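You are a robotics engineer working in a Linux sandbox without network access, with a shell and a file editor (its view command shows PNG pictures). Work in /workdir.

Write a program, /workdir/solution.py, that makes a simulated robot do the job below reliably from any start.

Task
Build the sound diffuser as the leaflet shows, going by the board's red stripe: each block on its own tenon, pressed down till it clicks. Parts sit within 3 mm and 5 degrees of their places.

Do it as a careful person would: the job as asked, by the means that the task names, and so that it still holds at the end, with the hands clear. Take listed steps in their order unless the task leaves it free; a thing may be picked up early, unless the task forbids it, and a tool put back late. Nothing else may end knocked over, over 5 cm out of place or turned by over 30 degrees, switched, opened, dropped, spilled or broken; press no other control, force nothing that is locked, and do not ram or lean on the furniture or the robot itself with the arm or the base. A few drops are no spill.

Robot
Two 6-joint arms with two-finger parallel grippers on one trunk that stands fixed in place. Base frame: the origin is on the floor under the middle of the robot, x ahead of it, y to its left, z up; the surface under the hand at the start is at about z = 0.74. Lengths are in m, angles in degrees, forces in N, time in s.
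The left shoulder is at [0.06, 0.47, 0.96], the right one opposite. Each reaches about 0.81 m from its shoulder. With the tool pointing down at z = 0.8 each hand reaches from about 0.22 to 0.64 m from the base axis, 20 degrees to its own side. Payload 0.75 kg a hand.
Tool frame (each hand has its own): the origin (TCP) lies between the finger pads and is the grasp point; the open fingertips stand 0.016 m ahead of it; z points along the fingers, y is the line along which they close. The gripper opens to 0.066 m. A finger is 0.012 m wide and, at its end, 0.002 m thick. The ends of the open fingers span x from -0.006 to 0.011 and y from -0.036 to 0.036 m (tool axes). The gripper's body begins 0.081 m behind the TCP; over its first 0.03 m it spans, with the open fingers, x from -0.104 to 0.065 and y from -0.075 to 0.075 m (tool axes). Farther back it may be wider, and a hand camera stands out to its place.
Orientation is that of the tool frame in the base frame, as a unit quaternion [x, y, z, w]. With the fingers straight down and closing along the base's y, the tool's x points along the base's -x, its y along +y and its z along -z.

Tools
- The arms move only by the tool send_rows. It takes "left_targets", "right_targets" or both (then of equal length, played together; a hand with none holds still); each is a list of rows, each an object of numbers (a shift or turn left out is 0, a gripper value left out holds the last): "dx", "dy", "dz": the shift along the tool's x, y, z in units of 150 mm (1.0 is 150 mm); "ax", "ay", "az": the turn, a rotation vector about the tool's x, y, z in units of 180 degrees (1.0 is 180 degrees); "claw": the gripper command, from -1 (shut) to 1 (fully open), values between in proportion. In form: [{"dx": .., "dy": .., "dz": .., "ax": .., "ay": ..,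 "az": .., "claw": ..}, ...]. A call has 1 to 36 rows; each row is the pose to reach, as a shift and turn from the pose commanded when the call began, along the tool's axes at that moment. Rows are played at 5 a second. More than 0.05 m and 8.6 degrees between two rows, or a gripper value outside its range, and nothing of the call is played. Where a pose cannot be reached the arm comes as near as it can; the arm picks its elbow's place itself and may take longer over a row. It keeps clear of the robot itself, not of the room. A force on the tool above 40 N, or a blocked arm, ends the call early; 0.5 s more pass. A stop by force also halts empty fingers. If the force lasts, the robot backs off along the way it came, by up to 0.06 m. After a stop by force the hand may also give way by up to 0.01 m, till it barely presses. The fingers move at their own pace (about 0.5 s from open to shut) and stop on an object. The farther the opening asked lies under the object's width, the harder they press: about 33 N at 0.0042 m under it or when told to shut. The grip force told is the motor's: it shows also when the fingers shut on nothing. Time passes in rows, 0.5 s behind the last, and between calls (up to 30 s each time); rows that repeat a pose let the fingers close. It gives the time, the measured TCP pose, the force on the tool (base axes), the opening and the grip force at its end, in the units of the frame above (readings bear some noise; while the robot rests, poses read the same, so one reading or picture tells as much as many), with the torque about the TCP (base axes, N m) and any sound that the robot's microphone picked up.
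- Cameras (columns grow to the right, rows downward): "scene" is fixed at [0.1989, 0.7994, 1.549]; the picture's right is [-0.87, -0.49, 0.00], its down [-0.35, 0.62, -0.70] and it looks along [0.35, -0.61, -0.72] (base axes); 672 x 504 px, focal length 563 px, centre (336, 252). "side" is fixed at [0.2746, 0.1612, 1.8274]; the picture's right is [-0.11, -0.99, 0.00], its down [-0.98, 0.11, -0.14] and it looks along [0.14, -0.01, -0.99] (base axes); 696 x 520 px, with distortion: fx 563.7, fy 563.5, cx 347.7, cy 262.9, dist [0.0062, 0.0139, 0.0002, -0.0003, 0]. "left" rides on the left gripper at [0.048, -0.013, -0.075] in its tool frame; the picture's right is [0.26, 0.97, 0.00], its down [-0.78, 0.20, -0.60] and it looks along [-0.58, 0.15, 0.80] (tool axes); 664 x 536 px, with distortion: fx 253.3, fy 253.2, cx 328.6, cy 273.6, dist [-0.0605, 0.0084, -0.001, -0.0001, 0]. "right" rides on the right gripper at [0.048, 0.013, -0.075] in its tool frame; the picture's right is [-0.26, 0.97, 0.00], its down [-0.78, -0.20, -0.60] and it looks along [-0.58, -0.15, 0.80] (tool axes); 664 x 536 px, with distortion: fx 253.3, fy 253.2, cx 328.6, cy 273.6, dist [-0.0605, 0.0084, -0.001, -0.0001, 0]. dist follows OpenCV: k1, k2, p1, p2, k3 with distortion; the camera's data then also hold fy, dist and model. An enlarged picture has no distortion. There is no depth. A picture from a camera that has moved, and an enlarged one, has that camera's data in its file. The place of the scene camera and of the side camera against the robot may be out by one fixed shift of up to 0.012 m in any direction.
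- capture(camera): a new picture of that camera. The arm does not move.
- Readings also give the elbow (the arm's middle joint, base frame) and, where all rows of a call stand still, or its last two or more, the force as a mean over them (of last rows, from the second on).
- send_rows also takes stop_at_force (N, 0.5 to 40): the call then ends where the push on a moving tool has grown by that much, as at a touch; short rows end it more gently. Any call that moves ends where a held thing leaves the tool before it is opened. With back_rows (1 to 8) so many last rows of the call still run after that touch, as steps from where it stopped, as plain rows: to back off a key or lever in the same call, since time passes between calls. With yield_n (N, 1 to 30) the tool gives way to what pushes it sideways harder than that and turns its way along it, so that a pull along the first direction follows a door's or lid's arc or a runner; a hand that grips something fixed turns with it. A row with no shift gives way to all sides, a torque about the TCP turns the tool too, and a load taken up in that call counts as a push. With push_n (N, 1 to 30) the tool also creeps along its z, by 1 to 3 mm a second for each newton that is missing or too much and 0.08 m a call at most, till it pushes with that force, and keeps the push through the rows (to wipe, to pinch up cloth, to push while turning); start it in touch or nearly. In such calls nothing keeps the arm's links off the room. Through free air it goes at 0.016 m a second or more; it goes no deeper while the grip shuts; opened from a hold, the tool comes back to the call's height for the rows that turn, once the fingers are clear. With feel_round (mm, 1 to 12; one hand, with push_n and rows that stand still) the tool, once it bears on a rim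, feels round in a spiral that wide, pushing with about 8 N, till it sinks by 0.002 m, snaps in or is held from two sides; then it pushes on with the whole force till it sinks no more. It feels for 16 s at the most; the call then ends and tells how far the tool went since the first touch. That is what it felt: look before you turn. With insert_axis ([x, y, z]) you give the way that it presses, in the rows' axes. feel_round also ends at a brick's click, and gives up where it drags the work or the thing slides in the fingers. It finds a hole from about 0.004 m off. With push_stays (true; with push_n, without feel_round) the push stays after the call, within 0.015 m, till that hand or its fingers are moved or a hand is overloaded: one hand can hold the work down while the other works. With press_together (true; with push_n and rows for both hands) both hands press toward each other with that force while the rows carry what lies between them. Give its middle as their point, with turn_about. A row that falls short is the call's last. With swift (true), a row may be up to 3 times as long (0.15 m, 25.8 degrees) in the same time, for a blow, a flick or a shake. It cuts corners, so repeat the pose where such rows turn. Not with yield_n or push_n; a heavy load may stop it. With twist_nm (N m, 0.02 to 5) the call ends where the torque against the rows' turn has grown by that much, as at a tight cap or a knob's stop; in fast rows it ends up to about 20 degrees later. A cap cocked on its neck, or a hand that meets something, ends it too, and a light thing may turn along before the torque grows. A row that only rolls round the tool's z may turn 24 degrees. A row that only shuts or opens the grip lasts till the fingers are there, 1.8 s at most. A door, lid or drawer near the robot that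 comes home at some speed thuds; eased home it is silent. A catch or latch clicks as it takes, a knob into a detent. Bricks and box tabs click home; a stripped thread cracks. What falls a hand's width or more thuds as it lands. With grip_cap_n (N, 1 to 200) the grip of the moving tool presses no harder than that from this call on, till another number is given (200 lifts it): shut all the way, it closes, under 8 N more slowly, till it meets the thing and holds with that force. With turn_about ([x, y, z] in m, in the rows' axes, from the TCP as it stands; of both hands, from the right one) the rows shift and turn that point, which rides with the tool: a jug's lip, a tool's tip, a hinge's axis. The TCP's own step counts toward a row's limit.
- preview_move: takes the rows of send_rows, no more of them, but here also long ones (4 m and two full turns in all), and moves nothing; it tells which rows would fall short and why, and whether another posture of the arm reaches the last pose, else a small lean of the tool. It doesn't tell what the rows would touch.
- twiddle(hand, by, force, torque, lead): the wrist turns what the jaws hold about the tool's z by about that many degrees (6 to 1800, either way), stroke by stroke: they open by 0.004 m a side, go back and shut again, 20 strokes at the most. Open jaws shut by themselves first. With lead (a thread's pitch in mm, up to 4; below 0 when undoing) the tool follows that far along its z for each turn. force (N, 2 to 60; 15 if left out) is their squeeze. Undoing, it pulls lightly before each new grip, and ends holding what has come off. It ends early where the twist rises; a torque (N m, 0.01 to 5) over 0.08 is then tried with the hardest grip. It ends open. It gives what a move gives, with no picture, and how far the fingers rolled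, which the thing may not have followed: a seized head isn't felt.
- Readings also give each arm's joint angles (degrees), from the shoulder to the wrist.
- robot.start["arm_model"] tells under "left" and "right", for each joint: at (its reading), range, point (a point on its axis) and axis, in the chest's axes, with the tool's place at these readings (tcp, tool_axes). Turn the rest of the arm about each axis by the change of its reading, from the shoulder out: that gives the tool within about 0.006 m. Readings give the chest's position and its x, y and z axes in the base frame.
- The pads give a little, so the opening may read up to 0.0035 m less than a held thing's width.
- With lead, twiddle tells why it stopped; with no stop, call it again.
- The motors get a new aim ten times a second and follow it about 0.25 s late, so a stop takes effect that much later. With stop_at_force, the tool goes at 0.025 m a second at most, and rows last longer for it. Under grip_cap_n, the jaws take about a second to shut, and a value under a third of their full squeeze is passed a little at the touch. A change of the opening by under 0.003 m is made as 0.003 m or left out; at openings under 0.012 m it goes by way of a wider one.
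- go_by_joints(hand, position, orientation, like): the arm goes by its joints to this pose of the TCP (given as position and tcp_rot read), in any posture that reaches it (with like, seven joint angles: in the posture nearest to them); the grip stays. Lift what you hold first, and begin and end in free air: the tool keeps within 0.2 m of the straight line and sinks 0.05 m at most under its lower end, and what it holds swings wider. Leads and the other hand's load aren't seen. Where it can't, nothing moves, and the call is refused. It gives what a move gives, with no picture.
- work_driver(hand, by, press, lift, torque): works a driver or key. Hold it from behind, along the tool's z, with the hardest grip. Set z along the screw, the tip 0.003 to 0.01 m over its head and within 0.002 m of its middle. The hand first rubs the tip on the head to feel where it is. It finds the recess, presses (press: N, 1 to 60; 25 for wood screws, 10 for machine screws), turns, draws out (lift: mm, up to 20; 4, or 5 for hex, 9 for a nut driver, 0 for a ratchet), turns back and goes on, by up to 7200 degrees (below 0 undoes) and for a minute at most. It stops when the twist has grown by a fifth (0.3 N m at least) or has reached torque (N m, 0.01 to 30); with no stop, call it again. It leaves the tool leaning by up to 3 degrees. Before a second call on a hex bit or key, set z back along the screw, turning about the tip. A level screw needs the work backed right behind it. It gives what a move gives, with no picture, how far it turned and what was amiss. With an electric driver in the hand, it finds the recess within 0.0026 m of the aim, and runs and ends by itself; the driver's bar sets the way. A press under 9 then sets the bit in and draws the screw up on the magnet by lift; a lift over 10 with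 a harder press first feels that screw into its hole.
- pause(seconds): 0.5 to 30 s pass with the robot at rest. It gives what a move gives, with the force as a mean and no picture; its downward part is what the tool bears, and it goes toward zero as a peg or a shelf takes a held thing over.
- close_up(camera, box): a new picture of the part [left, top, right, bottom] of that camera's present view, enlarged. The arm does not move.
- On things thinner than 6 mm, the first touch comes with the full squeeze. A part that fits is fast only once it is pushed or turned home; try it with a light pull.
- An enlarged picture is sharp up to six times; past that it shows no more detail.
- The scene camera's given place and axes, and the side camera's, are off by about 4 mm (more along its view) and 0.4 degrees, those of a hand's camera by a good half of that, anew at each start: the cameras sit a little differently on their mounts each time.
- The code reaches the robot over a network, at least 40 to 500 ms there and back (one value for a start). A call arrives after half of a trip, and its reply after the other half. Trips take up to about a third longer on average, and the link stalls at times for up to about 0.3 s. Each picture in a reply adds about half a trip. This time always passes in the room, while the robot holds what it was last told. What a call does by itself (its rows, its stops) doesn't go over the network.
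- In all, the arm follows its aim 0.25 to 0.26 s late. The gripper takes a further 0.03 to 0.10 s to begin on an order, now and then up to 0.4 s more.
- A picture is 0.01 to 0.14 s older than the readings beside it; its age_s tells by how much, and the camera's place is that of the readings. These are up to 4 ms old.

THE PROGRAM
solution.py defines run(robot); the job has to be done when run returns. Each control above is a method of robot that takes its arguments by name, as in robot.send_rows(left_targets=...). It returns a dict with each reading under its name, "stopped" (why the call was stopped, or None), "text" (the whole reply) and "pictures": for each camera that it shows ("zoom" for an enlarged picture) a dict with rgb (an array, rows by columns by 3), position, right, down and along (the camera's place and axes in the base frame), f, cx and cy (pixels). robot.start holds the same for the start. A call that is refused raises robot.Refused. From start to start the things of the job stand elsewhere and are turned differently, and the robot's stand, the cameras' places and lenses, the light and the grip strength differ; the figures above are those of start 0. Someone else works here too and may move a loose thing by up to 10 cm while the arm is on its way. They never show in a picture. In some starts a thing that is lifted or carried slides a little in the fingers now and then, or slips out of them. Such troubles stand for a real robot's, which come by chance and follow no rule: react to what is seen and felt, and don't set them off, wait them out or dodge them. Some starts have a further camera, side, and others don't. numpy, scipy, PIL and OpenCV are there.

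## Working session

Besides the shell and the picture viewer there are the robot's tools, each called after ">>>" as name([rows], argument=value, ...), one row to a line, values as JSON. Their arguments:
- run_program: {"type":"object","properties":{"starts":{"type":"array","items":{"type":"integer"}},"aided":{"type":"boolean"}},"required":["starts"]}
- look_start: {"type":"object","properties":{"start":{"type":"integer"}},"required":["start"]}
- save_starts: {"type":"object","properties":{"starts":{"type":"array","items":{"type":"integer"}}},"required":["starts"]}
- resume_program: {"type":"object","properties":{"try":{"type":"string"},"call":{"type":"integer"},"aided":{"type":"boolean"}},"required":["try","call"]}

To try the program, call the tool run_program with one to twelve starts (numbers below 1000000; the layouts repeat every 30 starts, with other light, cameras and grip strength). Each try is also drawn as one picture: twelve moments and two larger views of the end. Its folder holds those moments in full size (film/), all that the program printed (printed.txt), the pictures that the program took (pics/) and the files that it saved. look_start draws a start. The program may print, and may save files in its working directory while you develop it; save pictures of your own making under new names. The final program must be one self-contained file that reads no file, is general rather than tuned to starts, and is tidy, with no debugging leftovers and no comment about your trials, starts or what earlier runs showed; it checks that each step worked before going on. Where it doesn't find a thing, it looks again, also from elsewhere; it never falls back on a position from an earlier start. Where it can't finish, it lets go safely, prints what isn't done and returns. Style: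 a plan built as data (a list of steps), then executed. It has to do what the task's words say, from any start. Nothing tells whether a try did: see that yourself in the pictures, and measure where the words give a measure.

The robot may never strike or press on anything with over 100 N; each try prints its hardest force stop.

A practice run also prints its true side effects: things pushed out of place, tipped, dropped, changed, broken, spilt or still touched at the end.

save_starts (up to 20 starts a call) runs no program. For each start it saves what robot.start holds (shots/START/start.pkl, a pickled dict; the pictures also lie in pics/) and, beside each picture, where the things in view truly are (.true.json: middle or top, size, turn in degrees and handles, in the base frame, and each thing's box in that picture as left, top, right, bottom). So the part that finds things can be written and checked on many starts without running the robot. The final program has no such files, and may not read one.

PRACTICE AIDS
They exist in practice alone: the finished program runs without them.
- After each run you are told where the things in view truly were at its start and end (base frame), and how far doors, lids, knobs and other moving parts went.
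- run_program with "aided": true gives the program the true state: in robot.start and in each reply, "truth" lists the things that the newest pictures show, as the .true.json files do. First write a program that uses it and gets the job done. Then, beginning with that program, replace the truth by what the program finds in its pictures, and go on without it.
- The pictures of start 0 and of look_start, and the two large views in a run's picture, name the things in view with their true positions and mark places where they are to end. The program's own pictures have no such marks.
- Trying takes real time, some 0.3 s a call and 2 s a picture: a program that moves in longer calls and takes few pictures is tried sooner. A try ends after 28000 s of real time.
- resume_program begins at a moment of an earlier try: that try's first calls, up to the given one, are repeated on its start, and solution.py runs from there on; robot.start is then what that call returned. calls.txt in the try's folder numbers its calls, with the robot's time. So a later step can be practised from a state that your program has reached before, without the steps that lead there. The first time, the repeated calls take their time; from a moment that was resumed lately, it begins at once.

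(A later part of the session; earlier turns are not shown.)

```bash
cd /workdir && wc -l src/*.py && cat src/10_geometry.py src/20_arm.py src/30_things.py
```

```text
  104 src/10_geometry.py
  222 src/20_arm.py
  171 src/30_things.py
  187 src/40_view.py
   81 src/50_board.py
   60 src/52_leaflet.py
  183 src/55_blocks.py
   79 src/60_ground.py
  194 src/65_planning.py
  151 src/70_bench.py
  435 src/80_job.py
 1867 total
import copy
import itertools
from dataclasses import dataclass, field

import cv2
import numpy as np
from scipy.spatial.transform import Rotation

MM = 0.001
DEG = np.pi / 180


class Trouble(Exception):
    """A step did not come off; the message says what was seen or felt."""


# ---------------------------------------------------------------- geometry


def rot(vector):
    return cv2.Rodrigues(np.array(vector, float))[0]


def rot_y(angle):
    c, s = np.cos(angle), np.sin(angle)
    return np.array([[c, 0, s], [0, 1, 0], [-s, 0, c]])


def rot_z(angle):
    c, s = np.cos(angle), np.sin(angle)
    return np.array([[c, -s, 0], [s, c, 0], [0, 0, 1]])


def rotvec(R):
    return Rotation.from_matrix(R).as_rotvec()


def frame(R=np.eye(3), p=(0, 0, 0)):
    M = np.eye(4)
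    M[:3, :3], M[:3, 3] = R, p
    return M


def inv(M):
    return frame(M[:3, :3].T, -M[:3, :3].T @ M[:3, 3])


def apply(M, points):
    return np.asarray(points) @ M[:3, :3].T + M[:3, 3]


def apply_each(poses, points):
    return points @ poses[:, :3, :3].transpose(0, 2, 1) + poses[:, None, :3, 3]


def raised(M, dz):
    return frame(p=(0, 0, dz)) @ M


def nudged(M, twist):
    """M shifted by twist[:3] and turned about its own origin by twist[3:], in its parent's axes."""
    return frame(rot(twist[3:]) @ M[:3, :3], M[:3, 3] + twist[:3])


def gap(A, B):
    """The twist that nudges B onto A."""
    return np.r_[A[:3, 3] - B[:3, 3], rotvec(A[:3, :3] @ B[:3, :3].T)]


def lever(offset):
    """Turns a twist about one point into the same motion about the point at this offset."""
    L = np.eye(6)
    L[:3, 3:] = np.cross(np.eye(3), offset).T
    return L


def spread(xy, z, tilt, yaw):
    """A twist's worth of doubt, from millimetres and degrees."""
    return np.array([xy * MM, xy * MM, z * MM, tilt * DEG, tilt * DEG, yaw * DEG])


def yaw_of(M):
    return np.arctan2(M[1, 0], M[0, 0])


def tilt_of(M):
    return np.arccos(np.clip(M[2, 2], -1, 1))


def wrap(angle, period=2 * np.pi):
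    return (angle + period / 2) % period - period / 2


def norm(v):
    return np.linalg.norm(v, axis=-1)


def bearing(v):
    return np.arctan2(v[..., 1], v[..., 0])


def tool_down(p, yaw):
    """Tool pose at p with the fingers straight down and the camera looking along the heading yaw."""
    return frame(rot_z(yaw) @ rot_y(np.pi), p)


# ---------------------------------------------------------------- the arms

JOINTS = [0, 1, 3, 4, 5, 6]
FULL_OPENING = 66 * MM


class Linkage:
    """Closed-form kinematics of a six-joint arm with a spherical wrist."""

    def __init__(self, start, side):
        model = start["arm_model"][side]
        points = np.array(model["point"]) + start["chest position"]
        tcp = np.add(model["tcp"], start["chest position"])
        self.shoulder, elbow, wrist = points[1], points[3], points[5]
        self.upper, self.fore, self.hand = norm(elbow - self.shoulder), norm(wrist - elbow), norm(tcp - wrist)
        self.bend = np.arccos((elbow - self.shoulder)[2] / self.upper) - model["at"][1] * DEG
        mirror = np.sign(model["axis"][0][2])
        self.signs = np.array([mirror, 1, 1, mirror, 1, mirror])
        self.low, self.high = np.array(model["range"])[JOINTS].T * DEG + [[3 * DEG], [-3 * DEG]]
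        self.low[2:5], self.high[3] = (self.bend + 22 * DEG, -100 * DEG, 12 * DEG), 100 * DEG

    def pose(self, q):
        base = rot_z(q[0])
        forearm = base @ rot_y(q[1] + q[2])
        R = forearm @ rot_z(q[3]) @ rot_y(q[4]) @ rot_z(q[5])
        upper = base @ rot_y(q[1] + self.bend)
        return frame(R, self.shoulder + self.upper * upper[:, 2] + self.fore * forearm[:, 2] + self.hand * R[:, 2])

    def overhang(self, q):
        """How far out from the shoulder the hand's weight hangs."""
        upper, fore, hand = (q[..., 1] + angle for angle in (self.bend, q[..., 2], q[..., 2] + q[..., 4] * np.cos(q[..., 3])))
        return self.upper * np.sin(upper) + self.fore * np.sin(fore) + 0.4 * self.hand * np.sin(hand)

    def jacobian(self, q):
        here = self.pose(q)
        return np.array([gap(self.pose(q + 1e-5 * unit), here) for unit in np.eye(6)]).T / 1e-5

    def joints(self, M):
        """The joint angles for a pose, or for each in a stack of poses."""
        d = M[..., :3, 3] - self.hand * M[..., :3, 2] - self.shoulder
        cosine = (norm(d) ** 2 - self.upper**2 - self.fore**2) / (2 * self.upper * self.fore)
        elbow = np.arccos(np.clip(cosine, -1, 1))
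        inner = np.arctan2(self.fore * np.sin(elbow), self.upper + self.fore * np.cos(elbow))
        base, upper = bearing(d), np.arctan2(norm(d[..., :2]), d[..., 2]) - inner
        x, y, z = np.moveaxis(M[..., :3, :3], (-2, -1), (0, 1))
        x, y = np.cos(base) * x + np.sin(base) * y, np.cos(base) * y - np.sin(base) * x
        x, z = np.cos(upper + elbow) * x - np.sin(upper + elbow) * z, np.cos(upper + elbow) * z + np.sin(upper + elbow) * x
        wrist = np.arctan2(y[2], x[2]), np.arccos(np.clip(z[2], -1, 1)), np.arctan2(z[1], -z[0])
        return np.stack([base, upper - self.bend, elbow + self.bend, *wrist], -1)

    def effort(self, M):
        """How awkward a pose is: infinite out of reach, and higher near the joints' limits."""
        q = self.joints(M)
        spare = np.minimum(q - self.low, self.high - q) / (np.array([10, 10, 40, 40, 20, 30]) * DEG)
        strain = 5 * np.maximum(1 - spare, 0) ** 2 + (q / (np.array([720, 720, 720, 120, 720, 240]) * DEG)) ** 2
        return np.where(spare.min(-1) > 0.1, strain.sum(-1), np.inf)


class Slack:
    """How far each joint stays from its aim: a sag, and friction against the way it last went.

    Rows count from the commanded pose, which is never told, so a Kalman filter follows all three.
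    """

    SCATTER = np.array([0.12, 0.2, 0.26, 0.16, 0.23, 0.22]) * DEG

    def __init__(self, links, q):
        self.links = links
        self.sag = np.array([0, 1.1, 0.3, 0, 0.05, 0]) * DEG
        self.friction = np.array([0.14, 1.0, 0.4, 0.12, 0.2, 0.19]) * DEG
        self.doubt = np.diag(np.r_[self.SCATTER / 2, self.friction / 4, np.zeros(6)] ** 2)
        self.restart(self.aim(q, 0))

    def restart(self, q):
        """Takes the commanded pose to be roughly that of these joint angles."""
        self.commanded = self.links.pose(q)
        self.doubt[12:], self.doubt[:, 12:] = 0, 0
        self.doubt[12:, 12:] = np.diag(spread(4, 7, 0.8, 0.5) ** 2)

    def loaded(self, q):
        """Sag and friction in this posture: the shoulder's grow as the arm reaches out."""
        extra = (self.links.overhang(q) - 0.4)[..., None] * np.eye(6)[1]
        return self.sag + 3.4 * DEG * extra, self.friction + 1.8 * DEG * extra

    def aim(self, q, way):
        sag, friction = self.loaded(q)
        return q - sag + friction * way

    def command(self, M):
        carry = np.eye(18)
        carry[12:, 12:] = lever(M[:3, 3] - self.commanded[:3, 3])
        self.commanded, self.doubt = M, carry @ self.doubt @ carry.T

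    def learn(self, q, way, travel):
        """Takes in where a free move ended; way is 0 for a joint that tells nothing."""
        self.doubt += np.diag(np.r_[self.SCATTER / 2, self.friction / 10, spread(0.2, 0.2, 0.02, 0.02)] ** 2) * (0.002 + travel**2)
        H = np.c_[np.eye(6), -np.diag(way), np.linalg.inv(self.links.jacobian(q))] * abs(way)[:, None]
        miss = np.clip((self.aim(q, way) - self.links.joints(self.commanded)) * abs(way), -1.5 * DEG, 1.5 * DEG)
        gain = self.doubt @ H.T @ np.linalg.inv(H @ self.doubt @ H.T + np.diag(self.SCATTER**2))
        step = gain @ miss
        self.doubt -= gain @ H @ self.doubt
        self.sag, self.friction = self.sag + step[:6], np.maximum(self.friction + step[6:12], 0.05 * DEG)
        self.commanded = nudged(self.commanded, step[12:])


def camera_pose(picture):
    axes = np.stack([picture["right"], picture["down"], picture["along"]], 1)
    return frame(Rotation.from_matrix(axes).as_matrix(), picture["position"])


class Arm:
    """One arm. Poses given to it and by it are true poses: readings corrected by the joint offsets."""

    STIFFNESS = np.array([100, 265, 227, 100, 100, 30])  # N m a radian

    def __init__(self, robot, side):
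        self.robot, self.side = robot, side
        self.links = Linkage(robot.start, side)
        self.offsets = np.zeros(6)
        self.take(robot.start)
        self.slack = Slack(self.links, self.q)
        self.mount = self.mount_as_told = inv(self.pose) @ camera_pose(robot.start["pictures"][side])
        self.opening = FULL_OPENING
        self.held = None  # the block in the fingers, its pose in tool axes
        self.clicked = False
        self.table_tones = []  # as its camera has seen them

    def take(self, reply):
        self.q = np.array(reply[self.side + "_joint angles"])[JOINTS] * self.links.signs * DEG
        self.sharpen(frame(Rotation.from_quat(reply[self.side + "_tcp_rot"]).as_matrix(), reply[self.side + "_position"]))
        self.width = reply[self.side + "_grip_width"]
        self.force = np.array(reply[self.side + "_ft_force"])

    def sharpen(self, told, doubt=0.035 * DEG):
        """Improves the joint readings, which are off by about doubt, from a told pose of the tool."""
        weight = doubt / np.repeat([0.12 * MM, 0.055 * DEG], 3)
        J = self.links.jacobian(self.q) * weight[:, None]
        self.q = self.q + np.linalg.solve(J.T @ J + np.eye(6), J.T @ (gap(told, self.links.pose(self.q)) * weight))

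    @property
    def pose(self):
        return self.links.pose(self.q + self.offsets)

    def route(self, goals, stride):
        """Joint readings, one set a row, along straight lines through the goals."""
        rows, start = [], self.pose
        for goal in goals:
            a, b = self.links.joints(start), self.links.joints(goal)
            turn = abs(b - a) @ [1, 0, 0, 1, 0, 1] + abs((b - a) @ [0, 1, 1, 0, 1, 0])
            fine = int(turn / (2 * DEG)) + 2
            Rs = [self.links.pose(a + (b - a) * t)[:3, :3] for t in np.linspace(0, 1, fine)]
            swing = sum(norm(rotvec(R.T @ S)) for R, S in zip(Rs, Rs[1:]))
            count = int(max(norm(goal[:3, 3] - start[:3, 3]) / stride, swing / (7 * DEG))) + 1
            for t in np.arange(1, count + 1) / count:
                R = self.links.pose(a + (b - a) * t)[:3, :3]
                rows.append(self.links.joints(frame(R, start[:3, 3] * (1 - t) + goal[:3, 3] * t)) - self.offsets)
            start = goal
        return np.array(rows)

    def play(self, poses):
        """Sends commanded poses, adding rows where two lie too far apart."""
        rows, last = [], self.slack.commanded
        for M in poses:
            step = gap(M, last)
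            count = int(max(norm(step[:3]) / (49 * MM), norm(step[3:]) / (8.4 * DEG))) + 1
            rows += [nudged(last, step * (i + 1) / count) for i in range(count)]
            last = M
        claw = 2 * self.opening / FULL_OPENING - 1
        for first in range(0, len(rows), 36):
            targets = []
            for M in rows[first : first + 36]:
                D = inv(self.slack.commanded) @ M
                values = np.r_[D[:3, 3] / 0.15, rotvec(D[:3, :3]) / np.pi, claw]
                targets.append(dict(zip(("dx", "dy", "dz", "ax", "ay", "az", "claw"), values.tolist())))
            reply = self.robot.send_rows(**{self.side + "_targets": targets})
            self.take(reply)
            self.slack.command(M)
            self.clicked |= any(word in str(reply.get("heard")) for word in ("snap", "click"))
            if reply["stopped"]:
                self.slack.restart(self.q)
                raise Trouble(reply["stopped"])

    def move(self, *goals, stride=40 * MM, free=True):
        """Goes through the goals, aiming past each joint's friction. free: nothing is in touch."""
        before = self.q
        rows = self.route(goals, stride)
        steps = np.diff(np.vstack([before, rows]), axis=0)
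        aims = self.slack.aim(rows, np.clip(steps / (0.06 * DEG), -1, 1))
        self.play([self.links.pose(q) for q in (*aims, aims[-1])])
        if free:
            gentle = (abs(steps[-1]) > 0.06 * DEG) & (abs(steps[-1]) < 4 * DEG)
            went = (self.q - before) * np.sign(steps[-1])
            sliding = gentle & ((went > 0.1 * DEG) | (abs(steps[-3:].sum(0)) > DEG))
            self.slack.learn(self.q, np.sign(steps[-1]) * sliding, norm(self.q[:3] - before[:3]))

    def bear_down(self, force):
        """Aims each joint just so far past where it stands that the tool pushes straight down with this force."""
        torque = -force * self.links.jacobian(self.q)[2]
        aim = self.slack.aim(self.q + torque / self.STIFFNESS, np.sign(torque) * (abs(torque) > 0.5))
        self.play([self.links.pose(aim)] * 2)

    def grip(self, opening):
        self.opening = opening
        self.play([self.slack.commanded])

    def heading(self, point):
        return bearing(point - self.links.shoulder)

    def outlook(self, point, distance, turn=0.0, least_lean=0.0):
        """A pose from which the hand camera sees the point clear of the fingers, or None.

        The tool leans away from the shoulder as far as it must, and is rolled by turn.
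        """
        ray = np.array([-np.sin(12 * DEG), 0, np.cos(12 * DEG)])
        for lean in np.arange(least_lean, 61 * DEG, 5 * DEG):
            R = rot_z(self.heading(point)) @ rot_y(np.pi - lean) @ rot_z(-turn)
            M = frame(R, point - R @ (distance * ray + self.mount[:3, 3]))
            if self.links.effort(M) < 2.5:
                return M
        return None


# ---------------------------------------------------------------- the things

TABLE = 740 * MM
TRAY_FLOOR = TABLE + 4 * MM
TRAY_RIM = TABLE + 16 * MM
BOARD_TOP = TABLE + 22 * MM
WORKSPACE = np.array([[0.19, -0.45], [0.74, 0.74]])

SIDE = 35 * MM
PITCH = 37 * MM
TENON_SIDE, TENON_HEIGHT = 16 * MM, 11 * MM
HEIGHTS = {"cream": 24 * MM, "teal": 48 * MM, "orange": 72 * MM, "black": 96 * MM}  # in the leaflet's order
CELLS = list(itertools.product(range(5), range(5)))  # (row, column); the stripe runs along row 4
CORNERS = np.array(list(itertools.product((-1, 1), repeat=3)))


@dataclass(eq=False)
class Box:
    pose: np.ndarray  # of its middle
    half: np.ndarray

    def corners(self):
        return apply(self.pose, CORNERS * self.half)


def standing_box(pose, x, y, z):
    """The box that spans these (low, high) ranges in the given frame."""
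    spans = np.array([x, y, z])
    return Box(pose @ frame(p=spans.mean(1)), np.diff(spans)[:, 0] / 2)


def edges_of(rings, rounding=0.0, creases=False, spacing=2 * MM):
    """Points on the edges of a solid made of stacked rectangles (half x, half y, z).

    A row holds the point, its edge's direction, the two faces' normals, and (rounding, creases, spacing).
    """
    V = np.array([[(-x, -y, z), (x, -y, z), (x, y, z), (-x, y, z)] for x, y, z in rings])
    sides = np.cross(np.roll(V, -1, 1)[:-1] - V[:-1], V[1:] - V[:-1])
    N = np.vstack([[[(0, 0, -1)] * 4], sides / norm(sides)[..., None], [[(0, 0, 1)] * 4]])
    lines = [(V[i, j], V[i, (j + 1) % 4], N[i, j], N[i + 1, j]) for i in range(len(V)) for j in range(4)]
    lines += [(V[i - 1, j], V[i, j], N[i, j], N[i, j - 1]) for i in range(1, len(V)) for j in range(4)]
    rows = []
    for a, b, one, other in lines:
        count = int(norm(b - a) / spacing)
        for t in np.arange(1, count) / max(count, 1):
            rows.append((a + (b - a) * t, (b - a) / norm(b - a), one, other, (rounding, creases, spacing)))
    return np.array(rows)


def block_edges(height, rounding=0.8 * MM):
    x, z = SIDE / 2 - rounding, height / 2 - rounding
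    return edges_of([(x, x, -z), (x, x, z)], rounding, True, 2.5 * MM)


def shifted(edges, p):
    return edges + np.vstack([p, np.zeros((4, 3))])


BLOCK_EDGES = {kind: block_edges(height) for kind, height in HEIGHTS.items()}
TENON_EDGES = edges_of(np.array([(8, 8, 0), (8, 8, 8.8), (6.5, 6.5, 11)]) * MM)
STRIPE_MIDDLE = np.array([0, -104.3, 0]) * MM
STRIPE_EDGES = shifted(edges_of(np.array([(90.5, 4, 0), (90.5, 4, 0.2)]) * MM, spacing=3 * MM), STRIPE_MIDDLE)


@dataclass(eq=False)
class Block:
    """Its pose is that of its middle, with z pointing from the socket end to the plain end."""

    kind: str
    pose: np.ndarray
    ends_known: bool = False
    merit: float = 1.0  # how well the picture that last showed it bore it out

    @property
    def height(self):
        return HEIGHTS[self.kind]

    @property
    def at(self):
        return self.pose[:3, 3]

    @property
    def upright(self):
        return tilt_of(self.pose) < 20 * DEG

    def box(self):
        return Box(self.pose, np.array([SIDE, SIDE, self.height]) / 2)

    def placed(self, pose):
        return Block(self.kind, pose, self.ends_known, self.merit)


@dataclass(eq=False)
class Board:
    """Its pose is that of the middle cell on its top face, with y pointing away from the stripe."""

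    pose: np.ndarray
    pattern: dict  # cell: kind of block
    filled: set = field(default_factory=set)

    @staticmethod
    def spot(cell, z=0.0):
        return np.array([(cell[1] - 2) * PITCH, (2 - cell[0]) * PITCH, z])

    def seat(self, cell):
        """The block of this cell as it stands when it is home."""
        kind = self.pattern[cell]
        return Block(kind, self.pose @ frame(p=self.spot(cell, HEIGHTS[kind] / 2)), True)

    def slab(self):
        return standing_box(self.pose, (-0.1, 0.1), (-0.112, 0.1), (TABLE - BOARD_TOP, 0))

    def part(self, cell):
        if cell in self.filled:
            return self.seat(cell).box()
        span = (-TENON_SIDE / 2, TENON_SIDE / 2)
        return standing_box(self.pose @ frame(p=self.spot(cell)), span, span, (0, TENON_HEIGHT))

    def parts(self):
        return [self.part(cell) for cell in self.pattern]

    def edges(self):
        rows = [STRIPE_EDGES]
        for cell, kind in self.pattern.items():
            if cell in self.filled:
                rows.append(shifted(BLOCK_EDGES[kind], self.spot(cell, HEIGHTS[kind] / 2)))
            else:
                rows.append(shifted(TENON_EDGES, self.spot(cell)))
        return np.vstack(rows)


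# A finger as cross-sections in tool axes: z, x from, x to, and y from, y to beyond half the opening.
FINGER = np.array([(16, -1.5, 9.5, 0, 2.5), (-35, -21, 20, 4, 24), (-52, -27, 28, 6, 29), (-76, -22, 22, 6, 29)]) * MM


def finger_corners(opening, sign):
    return np.array([(x, sign * (opening / 2 + y), z) for z, *s in FINGER for x in s[:2] for y in s[2:]])


def loft(sections, spacing):
    """Points over the solid whose cross-sections are (z, x from, x to, y from, y to)."""
    points = []
    for one, other in zip(sections, sections[1:]):
        for z, x0, x1, y0, y1 in np.linspace(one, other, int(abs(other[0] - one[0]) / spacing) + 2):
            xs, ys = (np.linspace(a, b, int((b - a) / spacing) + 2) for a, b in ((x0, x1), (y0, y1)))
            points += itertools.product(xs, ys, [z])
    return np.array(points)


FINGER_POINTS = loft(FINGER, 8 * MM)
PALM = [(-76, -35, 30, -75, 75), (-111, -35, 30, -75, 75)]
CAMERA = [(-70, 30, 68, -30, 30), (-111, 30, 68, -30, 30)]
BRACKET = [(-81, -104, -35, -28, 28), (-140, -104, -35, -28, 28)]
WRIST = [(-111, -35, 35, -40, 40), (-230, -35, 35, -35, 35)]
BODY_POINTS = np.vstack([loft(np.array(part) * MM, 20 * MM) for part in (PALM, CAMERA, BRACKET, WRIST)])


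def finger_points(opening):
    finger = FINGER_POINTS + (0, opening / 2, 0)
    return np.vstack([finger, finger * (1, -1, 1)])


def hand_points(opening, held=None):
    """Points over the gripper, and the block that it holds, in tool axes."""
    points = [finger_points(opening), BODY_POINTS]
    if held:
        x, y, z = held.box().half
        points.append(apply(held.pose, loft(np.array([(-z, -x, x, -y, y), (z, -x, x, -y, y)]), 12 * MM)))
    return np.vstack(points)
```

```bash
cd /workdir && cat src/40_view.py src/50_board.py src/52_leaflet.py
```

```text
# ---------------------------------------------------------------- pictures


def ramp(x, zero, one):
    return np.clip((x - zero) / (one - zero), 0, 1)


def tones(rgb):
    """Log brightness, warmth (red against blue) and greenness of each pixel."""
    mix = np.array([[1 / 3, 1 / 3, 1 / 3], [1, 0, -1], [-0.5, 1, -0.5]])
    return cv2.transform(cv2.log(cv2.GaussianBlur(rgb.astype(np.float32), (0, 0), 0.7) + 12), mix)


COLOURS = {
    "table": lambda light, warm, green: ramp(abs(warm + 0.1 * np.minimum(light, 0)), 0.13, 0.06) * ramp(light, -0.9, -0.7) * ramp(light, 0.4, 0.25),
    "red": lambda light, warm, green: ramp(warm, 0.45, 0.7) * ramp(green, -0.15, -0.3),
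    "wood": lambda light, warm, green: ramp(warm, 0.22, 0.38) * ramp(green, -0.06, 0.0),
    "cream": lambda light, warm, green: ramp(warm, 0.16, 0.24) * ramp(warm + 0.1 * light, 0.56, 0.47) * ramp(light, -0.7, -0.4),
    "teal": lambda light, warm, green: ramp(green - 0.2 * warm, 0.04, 0.12),
    "orange": lambda light, warm, green: ramp(warm - 2 * green, 0.5, 0.7) * ramp(green, -0.3, -0.2),
    "black": lambda light, warm, green: ramp(light + 1.5 * np.maximum(warm - 0.14, 0), -0.05, -0.3) * ramp(green - 0.2 * warm, 0.1, 0.04),
}


def sample(image, pixels, outside=None):
    """The image's values at these pixels, which may come in any shape."""
    flat = pixels.reshape(-1, 2).astype(np.float32)
    rows = np.vstack([flat, np.zeros((-len(flat) % 256 or 256, 2), np.float32)]).reshape(-1, 256, 2)
    border = cv2.BORDER_REPLICATE if outside is None else cv2.BORDER_CONSTANT
    values = cv2.remap(image, rows, None, cv2.INTER_LINEAR, borderMode=border, borderValue=outside or 0)
    return values.reshape(-1, *image.shape[2:])[: len(flat)].reshape(*pixels.shape[:-1], *image.shape[2:])


def hidden(eye, points, boxes, grown=0.0):
    """Which of the points lie behind one of the boxes."""
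    out = np.zeros(len(points), bool)
    for box in boxes:
        R, half = box.pose[:3, :3], box.half + grown
        start, rays = (eye - box.pose[:3, 3]) @ R, (points - eye) @ R + 1e-12
        a, b = (-half - start) / rays, (half - start) / rays
        near, far = np.minimum(a, b).T, np.maximum(a, b).T
        enter = np.maximum(np.maximum(near[0], near[1]), np.maximum(near[2], 0))
        out |= enter < np.minimum(np.minimum(far[0], far[1]), np.minimum(far[2], 1))
    return out


class View:
    """An undistorted picture with its camera's pose, its colours taken relative to the table's."""

    def __init__(self, picture, pose=None, covers=(), earlier=()):
        rgb, self.f = picture["rgb"], picture["f"]
        self.centre = np.array([picture["cx"], picture["cy"]]) - 0.5
        if "dist" in picture:
            K = np.array([[self.f, 0, self.centre[0]], [0, self.f, self.centre[1]], [0, 0, 1]])
            lens = K.copy()
            lens[1, 1] = picture["fy"]
            rgb = cv2.undistort(rgb, lens, np.array(picture["dist"]), None, K)
        self.rgb = rgb
        self.pose = camera_pose(picture) if pose is None else pose
        self.whole = np.pad(np.ones(np.subtract(rgb.shape[:2], 6), np.float32), 3)
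        self.clear = self.whole.copy()
        for points in covers:
            self.cover(self.clear, points, 0, 7)
        self.tone = tones(rgb)
        self.table = self.table_tone(earlier)
        self.tone -= self.table
        self.likenesses = {}

    @property
    def eye(self):
        return self.pose[:3, 3]

    def between_fingers(self, mount):
        """The same picture in tool axes, for what the fingers hold and so do not hide."""
        view = copy.copy(self)
        view.pose, view.clear = mount, self.whole
        return view

    def pixels(self, points):
        C = apply(inv(self.pose), points)
        return C[..., :2] / np.maximum(C[..., 2:], 4 * MM) * self.f + self.centre

    def on_level(self, pixels, z):
        rays = np.concatenate([(pixels - self.centre) / self.f, np.ones_like(pixels[..., :1])], -1) @ self.pose[:3, :3].T
        return self.eye + rays * (z - self.eye[2]) / np.minimum(rays[..., 2:], -1e-3)

    def cover(self, image, points, value, rim=0):
        hull = cv2.convexHull(np.round(self.pixels(points) * 4).astype(np.int32))
        cv2.fillConvexPoly(image, hull, value, shift=2)
        if rim:
            cv2.polylines(image, [hull], True, value, rim, shift=2)

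    def sees(self, points):
        return sample(self.clear, self.pixels(points), 0) > 0.99

    def table_tone(self, earlier):
        """The commonest bright, nearly grey tone where the table should be; earlier are this camera's past ones."""
        pixels = np.argwhere(self.clear[::6, ::6])[:, ::-1] * 6.0
        ground = self.on_level(pixels, TABLE)[:, :2]
        inside = np.all((ground > WORKSPACE[0]) & (ground < WORKSPACE[1]), axis=1)
        tone = sample(self.tone, pixels[inside] if inside.sum() > 200 else pixels)
        usual, leeway = (np.median(earlier, axis=0), (0.6, 0.08, 0.04)) if len(earlier) > 3 else ((4.9, -0.1, 0), (1, 0.35, 0.12))
        grey = tone[np.all(abs(tone - usual) < leeway, axis=1)]
        if len(grey) < 100:
            return np.float32(usual)
        return np.float32([np.percentile(grey[:, 0], 65), np.percentile(grey[:, 1], 40), np.median(grey[:, 2])])

    def likeness(self, name):
        """From 0 to 1 for each pixel: how well it suits the named colour."""
        if name not in self.likenesses:
            self.likenesses[name] = COLOURS[name](*cv2.split(self.tone)) * self.clear
        return self.likenesses[name]

    def rectified(self, image, plane, step, size):
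        """The image as laid on the plane's x and y, size pixels square round its origin."""
        C = (inv(self.pose) @ plane)[:3]
        K = np.array([[self.f, 0, self.centre[0]], [0, self.f, self.centre[1]], [0, 0, 1]])
        H = K @ np.c_[C[:, 0] * step, C[:, 1] * step, C[:, 3] - (C[:, 0] + C[:, 1]) * step * (size // 2)]
        return cv2.warpPerspective(image, H, (size, size), flags=cv2.INTER_LINEAR | cv2.WARP_INVERSE_MAP)


# ---------------------------------------------------------------- fitting models to edges

EDGE_WEIGHTS = np.array([1.0, 2.0, 2.5], np.float32)


@dataclass
class Fit:
    pose: np.ndarray
    information: np.ndarray  # about a nudge of the pose
    support: float  # the share of the edges in view that were found
    seen: float  # their length in pixels


def edges_in_view(view, edges, pose, own, others):
    """The edge rows that the camera should see, and their points in the model's frame."""
    point, along, one, other, extra = edges.transpose(1, 0, 2)
    sight = apply(inv(pose), view.eye) - point
    sight /= norm(sight)[:, None]
    a, b = (sight * one).sum(1), (sight * other).sum(1)
    outline = a * b < 0
    out = np.where(outline[:, None], np.cross(along, sight), one + other)
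    out *= (np.sign((out * (one + other)).sum(1)) / (norm(out) + 1e-9))[:, None]
    point = point + out * extra[:, :1]
    keep = np.flatnonzero(outline | ((np.minimum(a, b) > 0.12) & (extra[:, 1] > 0)))
    keep = keep[view.sees(apply(pose, point[keep]))]
    keep = keep[~hidden(view.eye, apply(pose, point[keep]), others, 1.5 * MM)]
    eye = apply(inv(pose), view.eye)
    lifted = point[keep] + sight[keep] * 4 * MM + out[keep] * 0.5 * MM
    keep = keep[~hidden(eye, lifted, own, -0.3 * MM)]
    return edges[keep], point[keep]


def fit(view, edges, guess, spread, others=(), own=(), reach=4.0, light=1.0, faint=0.15):
    """Draws a model onto the picture's edges, from the guess, which is off by about spread.

    others are boxes that may hide it, own its own boxes in its frame; reach is the search width in pixels.
    """
    pose, stiffness = guess, np.diag(np.array(spread, float) ** -2)
    widths = [*np.geomspace(reach, 0.8, int(3 + 2 * np.log2(reach))), 0.8]
    for turn, width in enumerate(widths):
        if turn % 3 == 0:
            rows, points = edges_in_view(view, edges, pose, own, others)
            if len(rows) < 8:
                return Fit(guess, np.zeros((6, 6)), 0.0, 0.0)
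        P = apply(pose, points)
        pixels = view.pixels(P)
        step = view.pixels(P + rows[:, 1] @ pose[:3, :3].T * rows[:, 4, 2:]) - pixels
        normal = step[:, ::-1] * (1, -1) / (norm(step)[:, None] + 1e-9)
        offsets = np.arange(-int(2.5 * width) - 4, int(2.5 * width) + 5)
        profile = sample(view.tone, pixels[:, None] + offsets[:, None] * normal[:, None])
        edge = norm((profile[:, 2:] - profile[:, :-2]) * EDGE_WEIGHTS * (light, 1, 1))
        before, middle, after = edge[:, :-2], edge[:, 1:-1], edge[:, 2:]
        peak = (middle >= after) & (middle > before)
        place = np.where(peak, offsets[2:-2] + 0.5 * (before - after) / np.minimum(before - 2 * middle + after, -1e-9), 0)
        vote = peak * middle**2 / (middle**2 + faint**2) * np.exp(-0.5 * (place / width) ** 2)
        total = vote.sum(1)
        miss, length = (vote * place).sum(1) / (total + 1e-9), np.minimum(norm(step), 4)
        weight = total / (total + 0.2) * length / 3 / max(1.0, width / 2) ** 2
        C = apply(inv(view.pose), P)
        slope = np.c_[normal, -(normal * C[:, :2]).sum(1) / C[:, 2]] * view.f / C[:, 2:] @ view.pose[:3, :3].T
        J = np.c_[slope, np.cross(P - pose[:3, 3], slope)]
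        information = J.T @ (J * weight[:, None])
        pose = nudged(pose, np.linalg.solve(information + stiffness, J.T @ (weight * miss) + stiffness @ gap(guess, pose)))
    return Fit(pose, information, float(np.minimum(total, 1) @ length / length.sum()), float(length.sum()))


# ---------------------------------------------------------------- finding the board


def level_grid(z, step, area=WORKSPACE):
    x, y = np.meshgrid(*(np.arange(a, b, step) for a, b in area.T), indexing="ij")
    return np.dstack([x, y, np.full_like(x, z)])


def search_board(view, board):
    """The board's rough pose anywhere on the table, and how well the picture's colours bear it out."""
    step, border = 4 * MM, 40
    marks = [("red", STRIPE_MIDDLE + (x, 0, 0), 1.0) for x in np.linspace(-0.08, 0.08, 7)]
    for cell in CELLS:
        if cell in board.filled:
            marks.append((board.pattern[cell], board.spot(cell, HEIGHTS[board.pattern[cell]]), 1.0))
        else:
            marks.append(("wood", board.spot(cell, TENON_HEIGHT), 1.0 if cell in board.pattern else -1.0))
        if max(cell) < 4 and not board.filled:
            marks.append(("wood", board.spot(np.add(cell, 0.5), TENON_HEIGHT), -1.0))
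    maps = {}
    for name, z in {(name, p[2]) for name, p, _ in marks}:
        likeness = sample(view.likeness(name), view.pixels(level_grid(BOARD_TOP + z, step)), 0)
        if name == "red":
            likeness = cv2.dilate(likeness, np.ones((3, 3)))
        maps[name, z] = np.pad(cv2.GaussianBlur(likeness, (0, 0), 0.8), border)
    rows, columns = np.subtract(maps["red", 0].shape, 2 * border)
    best = (-np.inf, None)
    for yaw in np.arange(-180, 180, 4) * DEG:
        score = np.zeros((rows, columns), np.float32)
        for name, p, weight in marks:
            i, j = np.round((rot_z(yaw) @ p)[:2] / step).astype(int) + border
            score += weight * maps[name, p[2]][i : i + rows, j : j + columns]
        if score.max() > best[0]:
            xy = WORKSPACE[0] + step * np.array(np.unravel_index(score.argmax(), score.shape))
            best = (score.max(), frame(rot_z(yaw), (*xy, BOARD_TOP)))
    return best[1], best[0] / sum(weight for _, _, weight in marks if weight > 0)


def fit_board(view, board, guess, doubt, others=(), reach=4.0):
    own = Board(np.eye(4), board.pattern, board.filled).parts()
    return fit(view, board.edges(), guess, doubt, others, own, reach, light=1.0 if board.filled else 0.3)


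# ---------------------------------------------------------------- calibrating an arm


def level(M, z):
    return frame(rot_z(yaw_of(M)), (M[0, 3], M[1, 3], z))


def calibrate(sights, board_pose):
    """Sets the joint offsets and camera mounts of the arms so that their sights of the board agree.

    A sight is (arm, joint readings, the camera pose assumed for it, its Fit). Returns the board's pose and the misfit.
    """
    arms = list(dict.fromkeys(sight[0] for sight in sights))
    doubt = np.r_[np.array([0.6, 0.8, 0.8, 2, 2, 2]) * DEG, [2 * MM] * 3, [0.25 * DEG] * 3]
    doubt = np.r_[0.05, 0.05, 10 * DEG, np.tile(doubt, len(arms))]
    measured = []
    for arm, q, camera, found in sights:
        L = lever(found.pose[:3, 3] - camera[:3, 3])
        noise = np.linalg.inv(found.information + np.eye(6)) + L @ np.diag(spread(0.4, 0.4, 0.1, 0.1) ** 2) @ L.T
        measured.append((arm, q, inv(camera) @ found.pose, np.linalg.inv(np.linalg.cholesky(noise))))

    def adopt(x):
        for arm, values in zip(arms, (x * doubt)[3:].reshape(-1, 12)):
            arm.offsets, arm.mount = values[:6], nudged(arm.mount_as_told, values[6:])
        return nudged(board_pose, np.r_[x[:2] * doubt[:2], 0, 0, 0, x[2] * doubt[2]])

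    def misses(x):
        pose = adopt(x)
        return np.concatenate([x] + [W @ gap(arm.links.pose(q + arm.offsets) @ arm.mount @ Z, pose) for arm, q, Z, W in measured])

    x = np.zeros(len(doubt))
    for _ in range(3):
        here = misses(x)
        J = np.array([misses(x + 1e-4 * unit) - here for unit in np.eye(len(x))]).T / 1e-4
        x -= np.linalg.lstsq(J, here, rcond=None)[0]
    return adopt(x), float(np.sqrt(np.mean(misses(x)[len(x) :] ** 2)))


# ---------------------------------------------------------------- reading the leaflet

PRINT_TONES = {  # light, warmth and greenness against the paper's
    None: (-0.65, 0.0, 0.0),
    "cream": (-0.29, 0.27, 0.06),
    "teal": (-0.72, -0.43, 0.2),
    "orange": (-0.63, 0.79, -0.04),
    "black": (-1.02, 0.0, 0.0),
}


def squares_on_paper(view):
    """The corners of each dark four-sided patch that bright paper surrounds."""
    light, warm, _ = cv2.split(view.tone)
    for paper_level in (-0.1, 0.0, 0.1, 0.2, 0.35, 0.5):
        inked = ((light < paper_level) | (abs(warm - 0.15) > 0.18)).astype(np.uint8)
        inked = cv2.morphologyEx(inked, cv2.MORPH_OPEN, np.ones((5, 5), np.uint8))
        for outline in cv2.findContours(inked, cv2.RETR_LIST, cv2.CHAIN_APPROX_NONE)[0]:
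            if not 1000 < -cv2.contourArea(outline, True) < 40000:
                continue
            hull = cv2.convexHull(outline)
            corners = cv2.approxPolyDP(hull, 0.04 * cv2.arcLength(hull, True), True)[:, 0]
            points, lines = outline[:, 0].astype(np.float32), []
            for a, b in zip(corners, np.roll(corners, -1, 0)):
                along, across = np.array([b - a, (b - a)[::-1] * (1, -1)]) @ (points - a).T / norm(b - a) ** 2
                side = points[(abs(along - 0.5) < 0.38) & (abs(across) < 0.15)]
                if len(side) > 5:
                    dx, dy, x, y = cv2.fitLine(side, cv2.DIST_HUBER, 0, 0.01, 0.01)[:, 0]
                    lines.append(np.cross((x, y, 1), (dx, dy, 0)))
            if len(lines) == len(corners) == 4:
                meets = np.cross(np.roll(lines, 1, 0), lines)
                yield meets[:, :2] / (meets[:, 2:] + 1e-9)


def read_leaflet(view):
    """The pattern in the leaflet's view from above, or None where the picture does not show it plainly."""
    outline = np.float32([(-100, 100), (100, 100), (100, -112), (-100, -112)]) * MM
    patch = np.array(list(itertools.product((-7 * MM, 0, 7 * MM), repeat=2)))
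    cells = np.array([Board.spot(cell)[:2] + patch for cell in CELLS])
    stripe = STRIPE_MIDDLE[:2] + np.linspace((-0.08, 0), (0.08, 0), 9)[:, None] + patch[3:6] / 2
    margin = np.linspace(outline, np.roll(outline, -1, 0), 8) * 1.1
    palette = np.array(list(PRINT_TONES.values()))
    best = (0.12, None)
    for corners, quarter in itertools.product(squares_on_paper(view), range(4)):
        H = cv2.getPerspectiveTransform(outline, np.roll(corners, quarter, 0).astype(np.float32))
        paper, red, inks = (sample(view.tone, cv2.perspectiveTransform(p, H)) for p in (margin, stripe, cells))
        paper = np.median(paper, axis=(0, 1))
        if (red - paper)[..., 2].min(1).max() > -0.05:
            continue
        inks = (inks - paper) / max(np.ptp(np.percentile(inks[..., 1], [8, 92])) / 1.22, 0.5)
        for _ in range(3):  # takes out the shade that the print lies in
            misses = norm(inks[:, :, None] - palette).mean(1)
            inks -= np.median(inks.mean(1) - palette[misses.argmin(1)], axis=0)
        kinds = [list(PRINT_TONES)[i] for i in misses.argmin(1)]
        nearest, second = np.sort(misses).T[:2]
        if np.all(nearest < 0.55 * second) and set(kinds) >= set(HEIGHTS) and nearest.mean() < best[0]:
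            best = (nearest.mean(), {cell: kind for cell, kind in zip(CELLS, kinds) if kind})
    return best[1]
```

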